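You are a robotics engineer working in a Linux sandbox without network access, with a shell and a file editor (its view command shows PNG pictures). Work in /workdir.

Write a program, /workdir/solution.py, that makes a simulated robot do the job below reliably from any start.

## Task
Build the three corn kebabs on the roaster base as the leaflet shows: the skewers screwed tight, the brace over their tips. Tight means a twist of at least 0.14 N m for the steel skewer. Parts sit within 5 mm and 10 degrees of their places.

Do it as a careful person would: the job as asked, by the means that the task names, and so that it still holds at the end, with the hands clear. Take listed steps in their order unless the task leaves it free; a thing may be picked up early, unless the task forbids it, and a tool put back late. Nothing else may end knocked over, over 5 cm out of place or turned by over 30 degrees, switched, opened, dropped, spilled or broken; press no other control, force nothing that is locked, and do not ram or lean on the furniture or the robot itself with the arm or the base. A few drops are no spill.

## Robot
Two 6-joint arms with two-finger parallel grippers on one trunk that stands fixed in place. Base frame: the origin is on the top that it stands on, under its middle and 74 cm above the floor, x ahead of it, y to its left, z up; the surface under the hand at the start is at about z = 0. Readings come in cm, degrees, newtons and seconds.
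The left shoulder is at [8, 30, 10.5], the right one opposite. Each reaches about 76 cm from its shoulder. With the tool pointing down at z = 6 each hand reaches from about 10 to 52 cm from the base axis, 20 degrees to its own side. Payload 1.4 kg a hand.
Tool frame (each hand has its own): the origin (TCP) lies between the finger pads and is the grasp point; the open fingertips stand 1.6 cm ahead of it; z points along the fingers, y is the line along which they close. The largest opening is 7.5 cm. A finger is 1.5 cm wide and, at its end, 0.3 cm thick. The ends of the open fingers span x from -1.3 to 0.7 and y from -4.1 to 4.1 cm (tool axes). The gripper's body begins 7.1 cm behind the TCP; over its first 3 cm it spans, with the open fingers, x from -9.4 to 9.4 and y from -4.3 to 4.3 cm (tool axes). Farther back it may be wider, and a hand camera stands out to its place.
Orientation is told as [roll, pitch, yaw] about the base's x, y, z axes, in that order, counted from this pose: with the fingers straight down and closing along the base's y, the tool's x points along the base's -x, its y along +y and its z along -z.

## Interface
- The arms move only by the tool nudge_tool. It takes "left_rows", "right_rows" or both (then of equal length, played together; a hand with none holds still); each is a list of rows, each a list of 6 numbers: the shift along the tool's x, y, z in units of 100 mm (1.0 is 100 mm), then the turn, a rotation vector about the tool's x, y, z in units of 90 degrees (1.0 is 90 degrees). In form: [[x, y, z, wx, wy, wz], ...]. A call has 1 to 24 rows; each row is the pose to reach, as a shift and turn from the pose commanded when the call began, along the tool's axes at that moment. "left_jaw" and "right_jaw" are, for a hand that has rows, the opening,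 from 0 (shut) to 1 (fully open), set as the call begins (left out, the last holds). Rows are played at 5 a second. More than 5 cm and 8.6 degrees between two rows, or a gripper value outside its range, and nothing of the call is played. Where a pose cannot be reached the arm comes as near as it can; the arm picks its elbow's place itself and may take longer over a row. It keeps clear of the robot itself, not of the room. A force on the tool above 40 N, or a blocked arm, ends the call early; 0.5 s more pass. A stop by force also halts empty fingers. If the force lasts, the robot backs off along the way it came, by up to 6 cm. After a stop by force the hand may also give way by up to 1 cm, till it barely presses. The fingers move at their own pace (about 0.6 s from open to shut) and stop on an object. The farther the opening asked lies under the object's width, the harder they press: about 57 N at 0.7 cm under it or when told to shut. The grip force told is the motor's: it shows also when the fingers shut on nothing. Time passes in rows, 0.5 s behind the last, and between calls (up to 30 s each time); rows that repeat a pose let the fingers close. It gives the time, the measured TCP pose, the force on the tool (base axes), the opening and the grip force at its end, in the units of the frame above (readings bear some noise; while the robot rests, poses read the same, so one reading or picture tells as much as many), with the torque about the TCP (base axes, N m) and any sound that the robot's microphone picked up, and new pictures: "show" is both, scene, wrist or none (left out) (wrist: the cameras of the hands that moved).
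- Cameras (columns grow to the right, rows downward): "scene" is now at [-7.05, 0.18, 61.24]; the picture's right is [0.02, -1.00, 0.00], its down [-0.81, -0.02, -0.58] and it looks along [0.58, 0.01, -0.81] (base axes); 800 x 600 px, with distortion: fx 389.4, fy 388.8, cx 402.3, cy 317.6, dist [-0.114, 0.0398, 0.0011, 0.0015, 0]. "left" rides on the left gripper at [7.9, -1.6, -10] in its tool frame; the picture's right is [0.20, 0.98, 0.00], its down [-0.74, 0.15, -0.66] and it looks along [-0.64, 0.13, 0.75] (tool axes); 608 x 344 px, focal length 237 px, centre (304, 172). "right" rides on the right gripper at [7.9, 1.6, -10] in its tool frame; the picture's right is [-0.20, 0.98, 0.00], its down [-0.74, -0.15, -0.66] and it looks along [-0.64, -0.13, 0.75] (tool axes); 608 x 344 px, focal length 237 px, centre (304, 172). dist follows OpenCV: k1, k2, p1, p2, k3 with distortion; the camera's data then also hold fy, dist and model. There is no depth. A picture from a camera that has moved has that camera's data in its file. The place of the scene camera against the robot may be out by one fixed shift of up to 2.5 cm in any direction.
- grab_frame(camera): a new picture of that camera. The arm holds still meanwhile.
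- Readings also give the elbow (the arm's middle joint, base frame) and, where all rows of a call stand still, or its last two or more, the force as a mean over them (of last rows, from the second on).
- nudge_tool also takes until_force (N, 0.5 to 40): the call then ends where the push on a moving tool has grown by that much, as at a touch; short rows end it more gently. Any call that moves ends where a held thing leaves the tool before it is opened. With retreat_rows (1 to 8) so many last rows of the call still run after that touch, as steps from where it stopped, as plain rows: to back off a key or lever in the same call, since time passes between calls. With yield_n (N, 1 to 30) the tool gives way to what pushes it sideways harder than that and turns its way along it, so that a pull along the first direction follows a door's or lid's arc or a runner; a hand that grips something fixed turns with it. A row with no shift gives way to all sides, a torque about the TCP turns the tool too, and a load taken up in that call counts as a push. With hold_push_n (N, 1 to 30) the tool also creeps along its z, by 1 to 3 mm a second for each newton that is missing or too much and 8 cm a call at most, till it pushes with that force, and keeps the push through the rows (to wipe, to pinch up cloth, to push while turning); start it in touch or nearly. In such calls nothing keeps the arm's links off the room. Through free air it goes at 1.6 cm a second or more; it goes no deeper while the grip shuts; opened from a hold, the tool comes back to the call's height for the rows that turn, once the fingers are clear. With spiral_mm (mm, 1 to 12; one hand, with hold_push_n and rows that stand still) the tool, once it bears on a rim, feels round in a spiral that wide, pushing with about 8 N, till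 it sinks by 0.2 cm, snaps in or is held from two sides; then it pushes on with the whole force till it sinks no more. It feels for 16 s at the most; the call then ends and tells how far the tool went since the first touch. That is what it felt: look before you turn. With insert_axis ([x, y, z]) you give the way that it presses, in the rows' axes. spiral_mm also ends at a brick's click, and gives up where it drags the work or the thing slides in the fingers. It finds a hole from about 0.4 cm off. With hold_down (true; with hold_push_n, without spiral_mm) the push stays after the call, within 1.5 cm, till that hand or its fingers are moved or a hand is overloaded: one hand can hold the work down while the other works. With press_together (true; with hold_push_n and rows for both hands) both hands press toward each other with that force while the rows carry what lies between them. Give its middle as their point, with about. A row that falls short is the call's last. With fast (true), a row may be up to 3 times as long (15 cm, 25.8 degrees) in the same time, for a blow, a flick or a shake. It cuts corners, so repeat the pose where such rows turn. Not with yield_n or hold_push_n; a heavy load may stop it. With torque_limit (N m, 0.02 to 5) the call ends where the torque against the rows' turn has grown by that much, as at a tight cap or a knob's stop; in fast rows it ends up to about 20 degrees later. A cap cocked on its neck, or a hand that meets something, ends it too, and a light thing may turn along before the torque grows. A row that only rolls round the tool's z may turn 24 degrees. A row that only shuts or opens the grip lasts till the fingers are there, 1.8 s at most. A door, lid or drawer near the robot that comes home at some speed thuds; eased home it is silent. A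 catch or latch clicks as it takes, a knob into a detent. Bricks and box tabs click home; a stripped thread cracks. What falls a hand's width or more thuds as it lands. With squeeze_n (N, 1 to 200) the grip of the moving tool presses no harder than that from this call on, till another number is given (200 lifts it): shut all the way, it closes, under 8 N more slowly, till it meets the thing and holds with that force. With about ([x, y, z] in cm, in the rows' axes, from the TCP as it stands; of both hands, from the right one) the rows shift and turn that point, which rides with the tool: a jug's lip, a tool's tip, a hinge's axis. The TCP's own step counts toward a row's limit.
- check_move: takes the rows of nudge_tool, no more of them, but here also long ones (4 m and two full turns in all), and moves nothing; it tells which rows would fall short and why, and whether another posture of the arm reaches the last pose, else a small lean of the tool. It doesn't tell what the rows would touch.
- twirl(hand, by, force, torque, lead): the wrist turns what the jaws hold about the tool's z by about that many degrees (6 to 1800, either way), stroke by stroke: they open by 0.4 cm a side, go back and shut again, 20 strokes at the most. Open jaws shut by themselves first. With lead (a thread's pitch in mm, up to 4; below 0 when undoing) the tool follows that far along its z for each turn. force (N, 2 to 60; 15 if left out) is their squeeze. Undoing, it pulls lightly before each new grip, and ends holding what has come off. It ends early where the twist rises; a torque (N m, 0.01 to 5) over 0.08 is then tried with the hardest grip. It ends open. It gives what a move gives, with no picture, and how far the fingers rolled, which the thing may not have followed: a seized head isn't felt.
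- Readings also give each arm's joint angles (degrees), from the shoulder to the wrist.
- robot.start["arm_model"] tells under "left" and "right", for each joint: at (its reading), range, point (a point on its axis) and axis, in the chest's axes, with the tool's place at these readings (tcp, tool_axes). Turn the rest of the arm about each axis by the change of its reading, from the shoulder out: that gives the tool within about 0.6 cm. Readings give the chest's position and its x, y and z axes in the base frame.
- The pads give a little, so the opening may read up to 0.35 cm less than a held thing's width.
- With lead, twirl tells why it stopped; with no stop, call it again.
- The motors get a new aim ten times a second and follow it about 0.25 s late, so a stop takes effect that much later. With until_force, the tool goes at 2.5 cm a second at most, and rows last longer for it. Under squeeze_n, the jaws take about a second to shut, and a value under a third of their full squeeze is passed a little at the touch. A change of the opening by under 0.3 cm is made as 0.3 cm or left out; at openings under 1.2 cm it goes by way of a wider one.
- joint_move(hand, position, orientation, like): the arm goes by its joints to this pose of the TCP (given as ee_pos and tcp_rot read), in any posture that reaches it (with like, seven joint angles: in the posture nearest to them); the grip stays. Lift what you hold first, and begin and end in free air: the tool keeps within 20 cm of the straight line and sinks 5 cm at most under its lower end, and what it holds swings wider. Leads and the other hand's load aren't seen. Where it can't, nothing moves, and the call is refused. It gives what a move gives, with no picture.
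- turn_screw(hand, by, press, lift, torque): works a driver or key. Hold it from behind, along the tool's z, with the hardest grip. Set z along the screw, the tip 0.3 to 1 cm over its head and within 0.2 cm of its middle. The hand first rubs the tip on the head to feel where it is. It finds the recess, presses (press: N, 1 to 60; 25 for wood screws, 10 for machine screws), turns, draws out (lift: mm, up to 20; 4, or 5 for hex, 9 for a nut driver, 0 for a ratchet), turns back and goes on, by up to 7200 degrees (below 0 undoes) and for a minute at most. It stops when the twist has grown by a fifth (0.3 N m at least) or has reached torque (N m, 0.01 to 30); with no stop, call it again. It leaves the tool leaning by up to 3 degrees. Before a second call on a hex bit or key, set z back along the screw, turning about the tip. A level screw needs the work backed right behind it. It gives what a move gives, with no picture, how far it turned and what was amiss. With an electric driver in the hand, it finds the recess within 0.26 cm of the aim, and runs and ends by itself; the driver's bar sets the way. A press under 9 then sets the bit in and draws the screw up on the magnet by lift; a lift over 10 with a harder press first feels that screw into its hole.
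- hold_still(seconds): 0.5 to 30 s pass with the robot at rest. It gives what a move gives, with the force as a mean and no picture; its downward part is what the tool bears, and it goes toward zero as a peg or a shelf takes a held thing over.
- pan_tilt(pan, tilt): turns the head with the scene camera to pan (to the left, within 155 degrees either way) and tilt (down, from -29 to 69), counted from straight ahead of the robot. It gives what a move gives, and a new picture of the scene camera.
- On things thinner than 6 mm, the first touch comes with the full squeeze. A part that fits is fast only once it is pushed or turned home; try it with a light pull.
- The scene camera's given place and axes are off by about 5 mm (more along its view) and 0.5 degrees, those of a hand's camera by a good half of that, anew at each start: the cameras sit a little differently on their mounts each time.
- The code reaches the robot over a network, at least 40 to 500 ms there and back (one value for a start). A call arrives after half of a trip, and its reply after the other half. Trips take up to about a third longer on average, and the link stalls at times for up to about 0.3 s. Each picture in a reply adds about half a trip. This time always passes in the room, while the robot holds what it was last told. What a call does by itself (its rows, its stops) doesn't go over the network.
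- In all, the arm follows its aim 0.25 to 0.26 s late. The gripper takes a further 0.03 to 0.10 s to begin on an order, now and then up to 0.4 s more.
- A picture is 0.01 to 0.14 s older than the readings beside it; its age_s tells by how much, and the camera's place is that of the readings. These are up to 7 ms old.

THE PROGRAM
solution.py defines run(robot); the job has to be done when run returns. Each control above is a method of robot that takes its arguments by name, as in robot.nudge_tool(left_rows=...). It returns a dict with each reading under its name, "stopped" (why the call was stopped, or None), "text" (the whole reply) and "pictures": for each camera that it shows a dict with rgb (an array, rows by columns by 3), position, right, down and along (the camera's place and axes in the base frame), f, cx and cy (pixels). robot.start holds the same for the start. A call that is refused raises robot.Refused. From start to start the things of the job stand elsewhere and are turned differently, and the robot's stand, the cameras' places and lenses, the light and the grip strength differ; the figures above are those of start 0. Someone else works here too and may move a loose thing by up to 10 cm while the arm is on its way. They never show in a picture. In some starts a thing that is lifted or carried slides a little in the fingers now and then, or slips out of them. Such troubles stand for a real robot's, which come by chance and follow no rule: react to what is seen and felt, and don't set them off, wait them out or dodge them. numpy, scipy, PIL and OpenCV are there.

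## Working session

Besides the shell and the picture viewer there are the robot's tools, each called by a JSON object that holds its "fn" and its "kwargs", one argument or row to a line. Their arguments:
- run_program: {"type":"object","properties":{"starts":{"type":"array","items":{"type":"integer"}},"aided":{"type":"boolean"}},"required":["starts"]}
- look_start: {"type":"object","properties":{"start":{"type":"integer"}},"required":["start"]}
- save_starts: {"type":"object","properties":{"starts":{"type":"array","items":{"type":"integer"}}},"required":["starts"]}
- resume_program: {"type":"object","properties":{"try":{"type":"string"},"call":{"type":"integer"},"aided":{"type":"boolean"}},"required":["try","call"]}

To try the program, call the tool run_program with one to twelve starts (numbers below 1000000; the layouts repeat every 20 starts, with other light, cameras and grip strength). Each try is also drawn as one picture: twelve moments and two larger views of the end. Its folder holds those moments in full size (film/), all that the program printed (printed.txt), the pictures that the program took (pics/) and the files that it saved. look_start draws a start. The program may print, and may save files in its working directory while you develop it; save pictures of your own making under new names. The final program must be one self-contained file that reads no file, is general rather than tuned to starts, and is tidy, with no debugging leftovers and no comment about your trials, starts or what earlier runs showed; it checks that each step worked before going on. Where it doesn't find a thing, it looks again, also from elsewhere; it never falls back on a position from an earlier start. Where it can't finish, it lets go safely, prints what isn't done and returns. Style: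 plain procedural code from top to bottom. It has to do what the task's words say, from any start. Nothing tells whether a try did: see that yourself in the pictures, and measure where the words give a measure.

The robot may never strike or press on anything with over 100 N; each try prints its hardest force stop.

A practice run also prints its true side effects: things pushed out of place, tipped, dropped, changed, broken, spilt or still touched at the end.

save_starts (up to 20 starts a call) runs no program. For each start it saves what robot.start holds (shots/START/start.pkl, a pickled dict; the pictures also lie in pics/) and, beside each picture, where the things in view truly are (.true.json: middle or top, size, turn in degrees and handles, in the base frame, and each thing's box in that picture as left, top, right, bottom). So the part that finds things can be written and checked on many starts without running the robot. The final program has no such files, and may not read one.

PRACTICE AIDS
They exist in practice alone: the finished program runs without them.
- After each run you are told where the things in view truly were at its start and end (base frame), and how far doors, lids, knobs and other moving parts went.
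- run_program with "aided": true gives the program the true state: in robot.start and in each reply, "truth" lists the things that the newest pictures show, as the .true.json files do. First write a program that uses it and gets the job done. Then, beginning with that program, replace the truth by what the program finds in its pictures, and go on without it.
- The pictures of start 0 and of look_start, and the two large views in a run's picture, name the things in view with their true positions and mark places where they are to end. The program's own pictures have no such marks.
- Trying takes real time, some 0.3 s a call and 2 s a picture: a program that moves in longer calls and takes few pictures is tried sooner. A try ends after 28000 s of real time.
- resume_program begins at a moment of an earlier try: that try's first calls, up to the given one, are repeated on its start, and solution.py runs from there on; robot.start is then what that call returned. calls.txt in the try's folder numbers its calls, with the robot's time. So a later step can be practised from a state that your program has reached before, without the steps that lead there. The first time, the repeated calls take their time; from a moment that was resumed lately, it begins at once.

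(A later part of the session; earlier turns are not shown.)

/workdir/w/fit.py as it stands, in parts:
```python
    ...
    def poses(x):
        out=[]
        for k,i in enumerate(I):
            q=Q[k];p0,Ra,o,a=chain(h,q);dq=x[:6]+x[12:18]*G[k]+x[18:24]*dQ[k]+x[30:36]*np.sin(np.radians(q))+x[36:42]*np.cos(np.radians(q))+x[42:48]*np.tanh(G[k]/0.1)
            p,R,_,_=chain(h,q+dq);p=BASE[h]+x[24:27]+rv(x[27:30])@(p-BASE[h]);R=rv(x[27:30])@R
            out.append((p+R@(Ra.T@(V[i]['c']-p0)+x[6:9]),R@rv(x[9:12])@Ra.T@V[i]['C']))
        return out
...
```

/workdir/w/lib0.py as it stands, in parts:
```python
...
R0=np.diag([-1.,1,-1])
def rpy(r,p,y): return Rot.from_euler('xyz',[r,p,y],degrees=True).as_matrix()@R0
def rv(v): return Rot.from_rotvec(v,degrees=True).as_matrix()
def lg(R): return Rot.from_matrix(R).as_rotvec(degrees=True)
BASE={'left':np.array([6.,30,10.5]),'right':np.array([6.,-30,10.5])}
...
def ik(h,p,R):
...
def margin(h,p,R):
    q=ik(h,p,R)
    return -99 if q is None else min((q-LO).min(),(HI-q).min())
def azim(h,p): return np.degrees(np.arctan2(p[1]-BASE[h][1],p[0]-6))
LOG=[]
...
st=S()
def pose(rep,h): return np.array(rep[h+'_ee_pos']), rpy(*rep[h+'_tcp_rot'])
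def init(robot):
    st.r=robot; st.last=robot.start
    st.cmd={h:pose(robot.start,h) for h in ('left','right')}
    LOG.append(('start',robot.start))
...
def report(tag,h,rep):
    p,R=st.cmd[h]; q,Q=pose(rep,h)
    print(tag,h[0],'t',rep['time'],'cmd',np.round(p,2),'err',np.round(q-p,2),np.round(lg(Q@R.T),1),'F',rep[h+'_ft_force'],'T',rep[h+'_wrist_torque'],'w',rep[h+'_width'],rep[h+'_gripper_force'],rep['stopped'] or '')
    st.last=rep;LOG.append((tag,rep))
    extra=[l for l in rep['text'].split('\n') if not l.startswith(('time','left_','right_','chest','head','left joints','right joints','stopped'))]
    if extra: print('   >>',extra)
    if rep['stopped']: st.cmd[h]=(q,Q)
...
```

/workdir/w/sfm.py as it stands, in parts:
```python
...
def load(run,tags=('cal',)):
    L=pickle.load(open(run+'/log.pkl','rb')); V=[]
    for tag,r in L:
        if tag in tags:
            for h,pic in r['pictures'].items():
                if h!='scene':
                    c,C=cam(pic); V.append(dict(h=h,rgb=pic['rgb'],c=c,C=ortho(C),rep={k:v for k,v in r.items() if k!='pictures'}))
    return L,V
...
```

```bash
cd /workdir
python3 - <<'E'
exec(open('w/lib0.py').read())
import re
L=pickle.load(open('runs/003_start0/log.pkl','rb'))
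rng=np.random.default_rng(0)
# replay targets
cmd={'right':(np.array([30,-30,26.]),rpy(0,-35,0)),'left':(np.array([30,30,26.]),rpy(0,-35,0))}
reps=[r for t,r in L if t=='cal'];k=0
for h,sg in (('right',-1),('left',1)):
    n=0;E=[];D=[]
    while n<30:
        p=np.array([rng.uniform(22,42),sg*rng.uniform(-8,28),rng.uniform(19,27) if h=='right' else rng.uniform(8,24)])
        yaw=azim(h,p)*rng.uniform(0,1)+rng.uniform(-40,40)
        R=rpy(rng.uniform(-15,15),rng.uniform(-35,0),yaw)
        p0,Ra=cmd[h]
        if min(margin(h,p0+(p-p0)*t,Ra@rv(lg(Ra.T@R)*t)) for t in np.linspace(0,1,10))<3: continue
        q=ik(h,p,R);qb=ik(h,p0+(p-p0)*.9,Ra@rv(lg(Ra.T@R)*.9))
        E.append(ik(h,*pose(reps[k],h))-q);D.append(q-qb);cmd[h]=(p,R);n+=1;k+=1
    E=np.array(E);D=np.array(D)
    for j in range(6):
        o=np.argsort(D[:,j]);print(h,j,' '.join('%.1f:%.2f'%(a,b) for a,b in zip(D[o,j],E[o,j]))[:420])
E
```

```text
right 0 -4.9:0.23 -3.9:0.11 -3.8:0.16 -2.8:0.46 -2.4:0.02 -2.4:-0.12 -2.3:0.30 -2.1:0.30 -1.5:0.17 -1.0:0.03 -0.6:0.10 -0.6:0.47 -0.4:0.00 -0.1:0.20 -0.0:0.08 0.0:0.27 0.2:0.32 0.2:-0.27 0.4:0.13 0.5:-0.48 0.8:-0.74 1.0:0.06 1.1:-0.30 1.9:-0.16 1.9:0.05 2.0:-0.15 2.4:-0.45 2.6:0.09 2.9:-0.55 3.8:-0.04
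right 1 -2.5:0.08 -1.9:0.56 -1.6:0.40 -1.5:0.57 -1.4:0.16 -1.3:0.34 -1.0:0.56 -0.8:-0.23 -0.3:0.52 -0.2:0.14 -0.1:0.40 0.2:-0.24 0.4:0.56 0.5:-0.06 0.6:-0.13 0.6:-0.16 0.7:-0.21 0.7:-1.00 0.7:-0.81 0.8:-0.21 1.3:-0.48 2.0:-0.29 2.1:-0.03 2.2:-0.43 3.3:-0.42 3.4:-0.43 4.7:-0.83 7.6:-0.91 7.9:-0.97 9.6:-0.76
right 2 -16.2:1.15 -11.5:1.72 -9.3:1.26 -6.4:0.76 -4.7:0.87 -4.6:0.30 -2.5:1.07 -2.1:-0.05 -2.0:0.05 -1.9:0.49 -1.4:0.62 -0.6:1.05 -0.4:0.09 -0.4:0.31 -0.4:-0.29 -0.4:-0.10 -0.2:0.60 0.1:-0.19 0.1:-0.18 0.3:-0.30 0.4:0.98 0.5:-0.57 0.5:-0.06 0.8:-0.56 1.1:-0.01 1.2:-0.75 1.3:-0.41 1.4:-1.00 1.4:-0.17 1.5:-0.24
right 3 -1.7:-0.33 -1.4:-0.08 -0.8:-0.10 -0.3:0.20 -0.1:0.35 -0.0:0.16 0.0:-0.01 0.1:-0.36 0.1:0.04 0.1:-0.10 0.1:0.32 0.6:-0.52 0.6:-0.80 0.9:-0.37 0.9:0.14 0.9:-0.29 1.1:-0.46 1.1:-0.32 1.3:-0.01 1.3:-0.39 1.5:-0.32 1.7:-0.15 1.7:-0.37 1.9:0.25 2.2:-0.31 2.2:-0.02 2.3:-0.29 3.2:-0.85 6.0:-0.93 6.1:-0.39
right 4 -3.5:0.41 -3.0:0.35 -2.9:0.42 -2.8:0.45 -2.4:0.14 -1.7:0.35 -1.7:0.58 -1.1:0.27 -0.9:0.46 -0.8:0.03 -0.8:0.27 -0.8:0.38 -0.3:0.07 -0.3:0.22 0.0:-0.02 0.0:-0.41 0.7:-0.38 0.8:-0.01 0.9:0.02 1.0:-0.33 1.1:-0.26 1.8:-0.39 2.1:-0.50 2.1:-0.48 2.1:-0.49 2.2:-0.37 2.7:0.14 3.3:-0.13 3.5:-0.50 3.9:-0.25
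right 5 -5.6:0.13 -4.9:0.05 -3.6:0.25 -3.5:0.24 -2.8:0.31 -2.7:0.25 -2.3:0.45 -2.1:0.66 -1.6:0.30 -1.1:0.32 -0.9:-0.13 -0.8:0.04 -0.6:-0.11 -0.3:0.00 -0.1:-0.07 0.4:-0.57 0.5:-0.19 0.6:-0.18 0.8:0.19 1.2:-0.55 1.5:-0.30 2.5:-0.27 2.6:-0.28 2.7:-0.34 3.2:-0.20 3.7:0.32 4.3:0.05 4.7:-0.37 5.2:-0.44 5.5:-0.51
left 0 -2.8:0.39 -2.8:0.29 -2.5:0.12 -2.5:0.56 -2.3:0.44 -2.2:0.22 -2.2:0.62 -2.0:0.08 -1.6:-0.29 -1.2:0.34 -1.0:0.33 -0.8:0.43 -0.8:0.42 -0.5:0.40 -0.2:0.28 0.3:-0.10 0.5:0.20 0.6:-0.55 0.6:-0.06 1.4:0.09 1.4:-0.07 1.5:0.03 1.5:0.23 1.6:0.15 2.0:0.19 2.0:0.12 2.1:-0.07 2.3:-0.11 3.3:-0.46 7.6:-0.05
left 1 -4.0:0.67 -3.5:0.47 -2.8:0.53 -2.7:0.09 -2.3:0.24 -1.6:0.42 -1.6:0.28 -1.4:0.68 -1.2:0.01 -1.1:-0.11 -0.7:0.03 -0.5:0.50 -0.4:0.43 0.4:-0.15 0.7:-0.13 1.6:-0.37 1.6:-0.20 1.7:0.33 2.5:-0.74 2.7:-0.61 2.8:-1.04 3.1:-0.81 3.7:-0.14 4.3:-0.49 4.7:-0.49 4.9:0.30 5.0:-0.78 5.1:-0.16 6.9:-1.01 7.6:-1.29
left 2 -14.6:2.55 -9.4:-0.81 -9.2:1.97 -8.0:1.18 -6.4:1.12 -6.0:1.53 -6.0:0.19 -5.6:0.02 -4.3:0.59 -4.1:1.12 -3.6:0.55 -2.2:0.20 -1.9:1.22 -1.9:-0.10 -1.7:0.63 -1.4:0.49 -0.5:-0.05 -0.2:-0.15 0.5:0.25 0.5:0.19 0.5:0.38 1.9:-0.09 2.7:-0.17 2.7:-0.25 3.0:-1.12 3.3:-0.59 3.5:-0.71 3.6:-0.44 3.7:0.01 5.3:-0.68
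left 3 -2.9:0.14 -2.5:-0.22 -2.1:0.15 -2.1:-0.25 -1.5:0.93 -1.5:0.49 -1.4:0.33 -0.8:0.18 -0.8:0.14 -0.8:0.53 -0.4:-0.43 -0.3:0.20 0.8:-0.68 0.8:0.11 1.4:-0.66 1.5:0.25 1.6:-0.79 1.6:-1.30 1.7:0.24 2.0:-0.83 2.1:-0.21 2.1:-0.24 2.3:-0.63 2.6:-0.90 3.0:-1.24 3.9:-0.60 4.0:0.29 4.3:0.25 4.8:-0.04 5.2:-1.31
left 4 -4.2:0.33 -2.6:0.33 -2.5:0.18 -2.3:0.12 -2.1:-0.02 -1.9:0.18 -1.6:0.39 -1.3:0.30 -1.3:0.01 -1.0:0.10 -0.9:0.28 -0.8:0.32 -0.4:0.11 -0.4:0.26 -0.4:0.07 0.3:-0.08 0.4:-0.01 0.6:-0.20 0.7:-0.35 0.9:-0.18 1.1:-0.28 1.2:-0.07 1.2:-0.23 1.6:-0.52 1.7:-0.22 2.0:-0.11 2.0:-0.48 2.3:-0.20 2.4:-0.18 2.7:0.23
left 5 -7.0:-0.04 -6.5:-0.03 -5.2:0.16 -4.0:0.64 -2.7:0.47 -2.7:-0.00 -2.5:-0.20 -2.2:-0.29 -1.8:-0.06 -1.7:0.25 -1.6:0.30 -1.3:-0.11 -0.5:-0.13 -0.5:0.58 -0.2:-0.04 0.4:0.32 0.6:-0.38 0.8:-0.33 1.1:-0.55 1.5:-0.50 1.9:-0.13 1.9:-0.02 2.1:-0.30 2.2:-0.31 2.5:-0.32 2.5:-0.52 2.7:-0.21 2.8:-0.36 5.0:-0.11 5.2:-0.33
```

```bash
cd /workdir; cat >> w/lib0.py <<'E'
import builtins
_out=[]
def print(*a): _out.append(' '.join(str(x) for x in a))
def dump():
    pickle.dump(LOG,open('log.pkl','wb')); open('out.txt','w').write('\n'.join(_out))
def chain(h,q):
    A=rv([0,0,q[0]]);b=BASE[h]; sh=b+A@[2,0,0]
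    el=sh+A@rv([0,q[1],0])@[0,0,26.4]; w4=el+A@rv([0,q[1]+q[2]-90,0])@[24.5,0,6]
    A4=A@rv([0,q[1]+q[2]+q[3]-180,0]); W=w4+A4@[0,0,-7.4]
    R=A4@rv([q[4],0,0])@rv([0,0,q[5]])@R0
    return W+4.4*R[:,0]+16.63*R[:,2],R
def play(h,poses,tag='',**kw):
    p0,Ra=st.cmd[h]
    rows=[[float(x) for x in np.r_[Ra.T@(p-p0)/10,lg(Ra.T@R)/90]] for p,R in poses]
    if 'jaw' in kw: kw[h+'_jaw']=kw.pop('jaw')
    rep=st.r.nudge_tool(**{h+'_rows':rows},**kw);st.cmd[h]=poses[-1];report(tag,h,rep)
    print('      dq',ik(h,*pose(rep,h))-ik(h,*poses[-1]));return rep
E
cat > w/e3.py <<'E'
def run(robot):
    init(robot);h='left'
    import os
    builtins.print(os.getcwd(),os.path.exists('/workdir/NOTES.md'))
    p,R=np.array([36,15,14.]),rpy(0,-25,-25)
    r=robot.joint_move(hand=h,position=[float(x) for x in p],orientation=[0,-25,-25]);st.cmd[h]=(p,R);report('jm',h,r)
    for k in range(3): play(h,[(p,R)]*3,'hold')
    report('still',h,robot.hold_still(seconds=3))
    for ax in range(3):
        e=np.eye(3)[ax]
        for d in (.1,.2,.3,.4,.5,.4,.3,.2,.1,0,-.1,0): play(h,[(p+e*d,R)],'s%d'%ax)
    rng=np.random.default_rng(1)
    for mode in ('plain','slow','dith'):
        for k in range(6):
            p0=st.cmd[h][0];p1=p+rng.uniform(-2,2,3);q=ik(h,p1,R)
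            if mode=='plain': play(h,[(p1,R)],mode)
            if mode=='slow': play(h,[(p1+(p0-p1)*f,R) for f in (.5,.25,.12,.06,.03,0,0)],mode)
            if mode=='dith': play(h,[(p1,R)]+[chain(h,q+a*np.array([1,1,-1,1,1,1])) for a in (1.2,1.2,-.9,-.9,.7,.7,-.55,-.55,.4,.4,-.3,-.3,.2,0)],mode)
    dump()
E
cat w/lib0.py w/e3.py > solution.py
```

```text
(no output)
```

{"fn": "run_program", "kwargs": {
  "starts": [0]
}}

```text
start 0: the program ran to its end; ended at 93 s after 59 calls; force stops 0; side effects: none; picture: runs/004_start0/film.png
truly, at the start (base frame, cm): roaster base middle [32.3, -0.3, 1.2], turned -91.0 degrees; corn wheel middle [17.2, 22.6, 1.1], turned -91.0 degrees; corn wheel middle [23.6, 39.6, 1.8], turned 86.0 degrees; corn wheel middle [33.3, 38.7, 2.0], turned 150.0 degrees; zucchini round middle [24.8, -19.4, 2.1], turned -102.0 degrees; zucchini round middle [44.3, -19.9, 1.5], turned 102.0 degrees; zucchini round middle [44.0, -29.1, 1.7], turned -16.0 degrees; sausage round middle [38.4, -13.2, 1.7], turned -8.0 degrees; sausage round middle [30.4, -26.6, 2.2], turned -87.0 degrees; sausage round middle [12.9, -19.8, 1.0], turned -147.0 degrees; corn wheel middle [15.4, 30.6, 1.1], turned -167.0 degrees; corn wheel middle [30.7, 25.7, 2.3], turned -90.0 degrees; corn wheel middle [21.6, 14.8, 2.3], turned -99.0 degrees; skewer brace middle [45.9, 28.9, 3.2], turned -77.0 degrees; steel skewer middle [38.1, -18.4, 8.0], turned -87.0 degrees; steel skewer middle [38.4, -26.2, 8.0], turned -87.0 degrees
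truly, at the end (base frame, cm): roaster base middle [32.3, -0.3, 1.2], turned -91.0 degrees; corn wheel middle [17.2, 22.6, 1.1], turned -91.0 degrees; corn wheel middle [23.6, 39.6, 1.8], turned 86.0 degrees; corn wheel middle [33.3, 38.7, 2.0], turned 150.0 degrees; zucchini round middle [24.8, -19.4, 2.1], turned -102.0 degrees; zucchini round middle [44.3, -19.9, 1.5], turned 102.0 degrees; zucchini round middle [44.0, -29.1, 1.7], turned -16.0 degrees; sausage round middle [38.4, -13.2, 1.7], turned -8.0 degrees; sausage round middle [30.4, -26.6, 2.2], turned -87.0 degrees; sausage round middle [12.9, -19.8, 1.0], turned -147.0 degrees; corn wheel middle [15.4, 30.6, 1.1], turned -167.0 degrees; corn wheel middle [30.7, 25.7, 2.3], turned -90.0 degrees; corn wheel middle [21.6, 14.8, 2.3], turned -99.0 degrees; skewer brace middle [45.9, 28.9, 3.2], turned -77.0 degrees; steel skewer middle [38.1, -18.4, 8.0], turned -87.0 degrees; steel skewer middle [38.4, -26.2, 8.0], turned -87.0 degrees
/workdir/runs/004_start0 True
```

```bash
cd /workdir; D=$(ls -d runs/* | tail -1); paste -d' ' - - < <(tail -n +2 $D/out.txt | grep -v still) | sed 's/ T \[.*dq/ dq/; s/  */ /g' | cut -c1-150; head -1 $D/out.txt; grep still $D/out.txt
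```

```text
hold l t 2.7 cmd [36. 15. 14.] err [ 0.12 -0.04 -0.07] [0. 0.3 0.1] F [1.4, 0.2, 0.4] dq [ 0.08 0.54 -0.46 0.22 -0.1 0.02]
hold l t 4.2 cmd [36. 15. 14.] err [ 0.12 -0.04 -0.08] [ 0.1 0.3 -0. ] F [0.5, -0.1, 1.2] dq [ 0.04 0.54 -0.43 0.2 -0.02 -0.03]
hold l t 5.7 cmd [36. 15. 14.] err [ 0.11 -0.05 -0.08] [ 0.1 0.3 -0. ] F [1.1, 0.0, 1.1] dq [ 0.01 0.53 -0.42 0.2 -0.01 -0.01]
s0 l t 10.7 cmd [36.1 15. 14. ] err [ 0.04 -0.01 -0.08] [0.1 0.3 0.1] F [0.2, -0.1, -0.3] dq [ 0.01 0.35 -0.25 0.2 0.03 0.08]
s0 l t 11.8 cmd [36.2 15. 14. ] err [-0.06 -0.01 -0.08] [0.1 0.3 0.1] F [0.4, 0.4, 0.4] dq [-0.07 0.16 -0.05 0.2 0.06 0.16]
s0 l t 13.0 cmd [36.3 15. 14. ] err [-0.08 0.06 -0.09] [0.1 0.2 0.1] F [-0.3, -1.0, -0.1] dq [ 0.03 -0.04 0.19 0.04 0.03 0.07]
s0 l t 14.1 cmd [36.4 15. 14. ] err [-0.19 0.03 -0.08] [0.1 0.2 0.1] F [-0.1, 0.2, 0.2] dq [-0.11 -0.22 0.36 0.07 0.09 0.2 ]
s0 l t 15.2 cmd [36.5 15. 14. ] err [-0.25 0.03 -0.05] [0. 0.1 0.1] F [-1.0, -0.1, 0.1] dq [-0.16 -0.43 0.52 0. 0.11 0.24]
s0 l t 16.2 cmd [36.4 15. 14. ] err [-0.19 -0.03 -0.03] [ 0. 0.1 -0. ] F [0.1, 0.1, -0.3] dq [-0.21 -0.25 0.3 0.05 0.08 0.19]
s0 l t 17.3 cmd [36.3 15. 14. ] err [-0.07 -0.01 -0.03] [ 0. 0.1 -0. ] F [-0.5, 0.5, -0.7] dq [-0.07 -0.04 0.08 0.06 0.03 0.07]
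s0 l t 18.4 cmd [36.2 15. 14. ] err [ 0.01 -0.03 -0.03] [ 0. 0.1 -0. ] F [-0.4, -0.6, 0.4] dq [-0.04 0.14 -0.1 0.06 0.01 0.04]
s0 l t 19.5 cmd [36.1 15. 14. ] err [ 0.05 -0.01 -0.04] [ 0. 0.1 -0. ] F [1.8, -0.7, 0.8] dq [ 0.03 0.19 -0.13 0.04 -0.01 -0.02]
s0 l t 20.6 cmd [36. 15. 14.] err [ 0.14 -0.05 -0.05] [0.1 0.2 0. ] F [0.9, 0.1, -0.4] dq [ 0.04 0.5 -0.44 0.14 -0.02 -0.03]
s0 l t 21.7 cmd [35.9 15. 14. ] err [ 0.08 0. -0.03] [ 0. 0.1 -0. ] F [2.1, -0.9, -0.1] dq [ 0.07 0.24 -0.2 0.06 -0.03 -0.06]
s0 l t 22.8 cmd [36. 15. 14.] err [ 0. 0.03 -0.04] [-0. 0.1 0.1] F [0.4, 0.5, 0.4] dq [ 0.1 0.06 0.01 0.03 -0.1 0. ]
s1 l t 23.9 cmd [36. 15.1 14. ] err [ 0. -0.07 -0.04] [0. 0.1 0.1] F [-0.3, 0.6, 0.3] dq [-0.13 0.16 -0.09 0.04 0.09 0.21]
s1 l t 25.0 cmd [36. 15.2 14. ] err [ 0.04 -0.08 -0.04] [0. 0.1 0.2] F [-0.3, 0.8, 0.1] dq [-0.12 0.24 -0.18 0.04 0.13 0.29]
s1 l t 26.1 cmd [36. 15.3 14. ] err [ 0.05 -0.14 -0.03] [0. 0.1 0.1] F [0.8, -0.1, -0.4] dq [-0.2 0.32 -0.28 0.06 0.13 0.28]
s1 l t 27.2 cmd [36. 15.4 14. ] err [ 0.01 -0.03 -0.03] [0.1 0.1 0.1] F [1.7, -1.0, 0.4] dq [-0.11 0.14 -0.1 0.06 0.19 0.19]
s1 l t 28.4 cmd [36. 15.5 14. ] err [ 0. -0.14 -0.03] [0.1 0.1 0.1] F [0.9, -0.5, 0.6] dq [-0.3 0.22 -0.18 0.06 0.27 0.36]
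s1 l t 29.4 cmd [36. 15.4 14. ] err [ 0. -0.04 -0.04] [0.1 0.1 0.1] F [-0.2, -0.6, -0.1] dq [-0.13 0.13 -0.06 0.04 0.2 0.21]
s1 l t 30.5 cmd [36. 15.3 14. ] err [-0.06 -0.02 -0.03] [0.1 0.1 0. ] F [0.0, 0.1, 0.1] dq [-0.14 -0.01 0.05 0.06 0.16 0.13]
s1 l t 31.6 cmd [36. 15.2 14. ] err [-0.08 0.03 -0.03] [0.1 0.1 0. ] F [0.1, 0.5, -0.7] dq [-0.07 -0.09 0.14 0.06 0.13 0.06]
s1 l t 32.8 cmd [36. 15.1 14. ] err [-0.09 0.07 -0.02] [ 0. 0.1 -0. ] F [0.0, 0.2, -1.0] dq [ 0.04 -0.15 0.18 0.08 -0.02 -0.04]
s1 l t 33.9 cmd [36. 15. 14.] err [-0.07 0.05 -0.03] [ 0. 0.1 -0. ] F [-0.1, 0.9, 1.1] dq [ 0.03 -0.1 0.14 0.06 -0.01 -0.02]
s1 l t 35.0 cmd [36. 14.9 14. ] err [-0.13 0.04 -0.01] [ 0. 0.1 -0. ] F [-1.6, 1.5, -0.5] dq [-0.04 -0.2 0.2 0.1 0.01 0.04]
s1 l t 36.0 cmd [36. 15. 14.] err [-0.11 -0.02 -0.02] [ 0. 0.1 -0. ] F [0.1, 0.7, 0.6] dq [-0.13 -0.1 0.13 0.08 0.05 0.11]
s2 l t 37.1 cmd [36. 15. 14.1] err [-0.03 -0.01 -0.07] [0. 0.1 0.1] F [-1.0, 0.2, -1.8] dq [-0.05 0.04 0.1 -0.03 0.06 0.14]
s2 l t 38.2 cmd [36. 15. 14.2] err [-0.04 -0.01 -0.16] [ 0. -0. 0.1] F [0.4, -1.2, 0.8] dq [-0.06 -0.08 0.44 -0.36 0.07 0.15]
s2 l t 39.3 cmd [36. 15. 14.3] err [-0.02 0.05 -0.21] [0. 0.1 0.2] F [-1.2, 1.2, -1.3] dq [ 0.05 -0.01 0.47 -0.35 0.06 0.14]
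s2 l t 40.4 cmd [36. 15. 14.4] err [-0.04 -0.02 -0.16] [0. 0.1 0.1] F [0.1, 0.5, -0.4] dq [-0.08 0.02 0.32 -0.24 0.07 0.16]
s2 l t 41.5 cmd [36. 15. 14.5] err [-0.02 0. -0.05] [ 0. -0. 0.1] F [0.6, 0.5, -1.0] dq [-0.03 -0.04 0.16 -0.11 0.05 0.12]
s2 l t 42.6 cmd [36. 15. 14.4] err [-0.03 -0.03 0.05] [ 0. -0. 0.1] F [0.3, 0.3, -1.1] dq [-0.09 -0.02 -0.09 0.12 0.08 0.17]
s2 l t 43.7 cmd [36. 15. 14.3] err [-0.04 -0.09 0.13] [-0. -0. -0.1] F [0.7, 0.6, 1.7] dq [-0.17 0.02 -0.32 0.3 0.03 0.07]
s2 l t 44.8 cmd [36. 15. 14.2] err [-0.03 0.01 0.14] [ 0. -0. 0.1] F [0.9, -1.1, 0.7] dq [-0.02 -0.06 -0.26 0.32 0.05 0.11]
s2 l t 46.0 cmd [36. 15. 14.1] err [-0.04 -0.01 0.24] [0. 0.1 0.1] F [-0.3, 0.1, 0.9] dq [-0.06 0.04 -0.61 0.67 0.06 0.15]
s2 l t 47.0 cmd [36. 15. 14.] err [-0.01 -0.03 0.24] [-0. -0.1 0.1] F [1.3, -0.1, 0.6] dq [-0.07 -0.06 -0.46 0.42 0.08 0.15]
s2 l t 48.1 cmd [36. 15. 13.9] err [-0.01 -0.02 0.3 ] [-0. -0.1 0.1] F [-0.2, -0.2, 0.3] dq [-0.05 -0.07 -0.59 0.56 0.07 0.14]
s2 l t 49.2 cmd [36. 15. 14.] err [-0.01 -0.02 0.2 ] [ 0. -0. 0.1] F [0.1, 0.1, 0.5] dq [-0.05 0.02 -0.47 0.46 0.06 0.14]
plain l t 50.4 cmd [36.05 16.8 12.58] err [ 0.07 -0.11 -0.04] [0.4 0.4 0.2] F [1.8, -1.7, 1.2] dq [-0.27 0.69 -0.71 0.52 0.36 0.33]
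plain l t 51.5 cmd [37.79 14.25 13.69] err [0.24 0.15 0.22] [-0.1 -0.2 -0. ] F [-3.1, 1.6, -1.9] dq [ 0.42 0.14 -0.6 0.25 -0.18 -0.38]
plain l t 52.6 cmd [37.31 14.64 14.2 ] err [0.38 0. 0.08] [-0. -0.1 0.1] F [1.1, 0.5, 0.3] dq [ 0.29 0.66 -0.86 0.1 -0.08 -0.18]
plain l t 53.7 cmd [34.11 16.01 14.15] err [0.4 0.12 0.04] [ 0. -0. 0.1] F [2.2, -0.4, 1.8] dq [ 0.55 0.67 -0.7 0.03 -0.19 -0.41]
plain l t 54.8 cmd [35.32 16.15 13.21] err [0.06 0.11 0.23] [ 0.1 -0.3 0.1] F [1.4, -1.2, 0.8] dq [ 0.12 -0.16 -0.32 0.27 0.15 -0.11]
plain l t 55.9 cmd [35.81 13.54 13.61] err [ 0.13 -0.01 0.01] [-0.1 -0.2 -0. ] F [-1.9, 1.7, -0.9] dq [ 0.1 0.07 -0.03 -0.23 -0.03 -0.09]
slow l t 58.2 cmd [34.81 14.05 15. ] err [ 0.08 -0.03 -0.24] [ 0.1 0.3 -0. ] F [-0.1, 0.2, -0.8] dq [ 0.04 0.41 0.07 -0.18 -0.04 -0.02]
slow l t 60.5 cmd [35.12 14.94 15.92] err [-0. 0.05 -0.29] [0.4 0.2 0.1] F [-1.0, 0.4, 0.1] dq [-0.08 0.17 0.43 -0.28 0.32 0.08]
slow l t 62.8 cmd [37.85 15.9 14.16] err [-0.17 0.08 -0.02] [0.3 0.1 0.2] F [-1.0, 1.7, -0.1] dq [-0.16 -0.23 0.25 0.17 0.41 0.23]
slow l t 65.1 cmd [35.11 13.64 15.88] err [ 0.14 0.02 -0.32] [ 0.2 0.4 -0.1] F [-0.7, -0.3, -0.6] dq [ 0.19 0.55 0.08 -0.24 -0.15 -0.25]
slow l t 67.4 cmd [36.06 13.46 14.49] err [-0.08 -0.05 0.23] [-0. -0.1 0.1] F [0.8, 0.3, -0.2] dq [-0.17 -0.16 -0.32 0.39 0.12 0.25]
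slow l t 69.7 cmd [37.11 15.45 15.67] err [-0.02 -0.02 0.01] [ 0.1 -0.2 0.2] F [-1.4, 1.4, -1.1] dq [-0.17 -0.1 0.11 -0.1 0.31 0.24]
dith l t 73.6 cmd [34.16 15.11 13.84] err [ 0.13 -0.01 -0.02] [-0.1 0. 0.1] F [2.2, -1.7, 1.1] dq [ 0.14 0.26 -0.21 -0.06 -0.12 -0.04]
dith l t 77.5 cmd [34.25 15.57 15.41] err [ 0. 0.01 -0.12] [-0.1 0. -0. ] F [-0.9, 0.8, -1.2] dq [ 0.08 -0.04 0.31 -0.28 -0.14 -0.08]
dith l t 81.4 cmd [36.37 14.04 15.36] err [ 0.11 -0.04 -0.09] [ 0.1 0.1 -0.1] F [-0.5, 0.5, -0.8] dq [-0.01 0.33 -0.16 -0.06 0.06 -0.08]
dith l t 85.3 cmd [36.04 15.04 15.01] err [-0.04 0.08 -0.15] [ 0. 0.1 -0. ] F [0.0, -0.4, -0.3] dq [ 0.1 -0.08 0.4 -0.22 -0.04 -0.09]
dith l t 89.2 cmd [34.59 16.28 14.73] err [ 0.05 0.09 -0.03] [-0.1 0. 0.1] F [-0.7, -0.1, -1.6] dq [ 0.25 0. 0.07 -0.08 -0.17 -0.14]
dith l t 93.1 cmd [37.15 13.77 15.21] err [-0.02 0.09 -0.05] [-0. -0. -0.] F [0.8, 0.0, 0.5] dq [ 0.13 -0.14 0.26 -0.13 -0.06 -0.12]
jm l t 1.2 cmd [36. 15. 14.] err [ 0.17  0.01 -0.05] [0.  0.2 0.1] F [2.9, 0.5, 0.4] T [0.01, 0.04, -0.02] w 7.49 0.1 
still l t 9.6 cmd [36. 15. 14.] err [ 0.1  -0.05 -0.09] [ 0.1  0.3 -0. ] F [1.3, -0.7, 0.1] T [-0.03, 0.03, -0.03] w 7.49 0.1 
```

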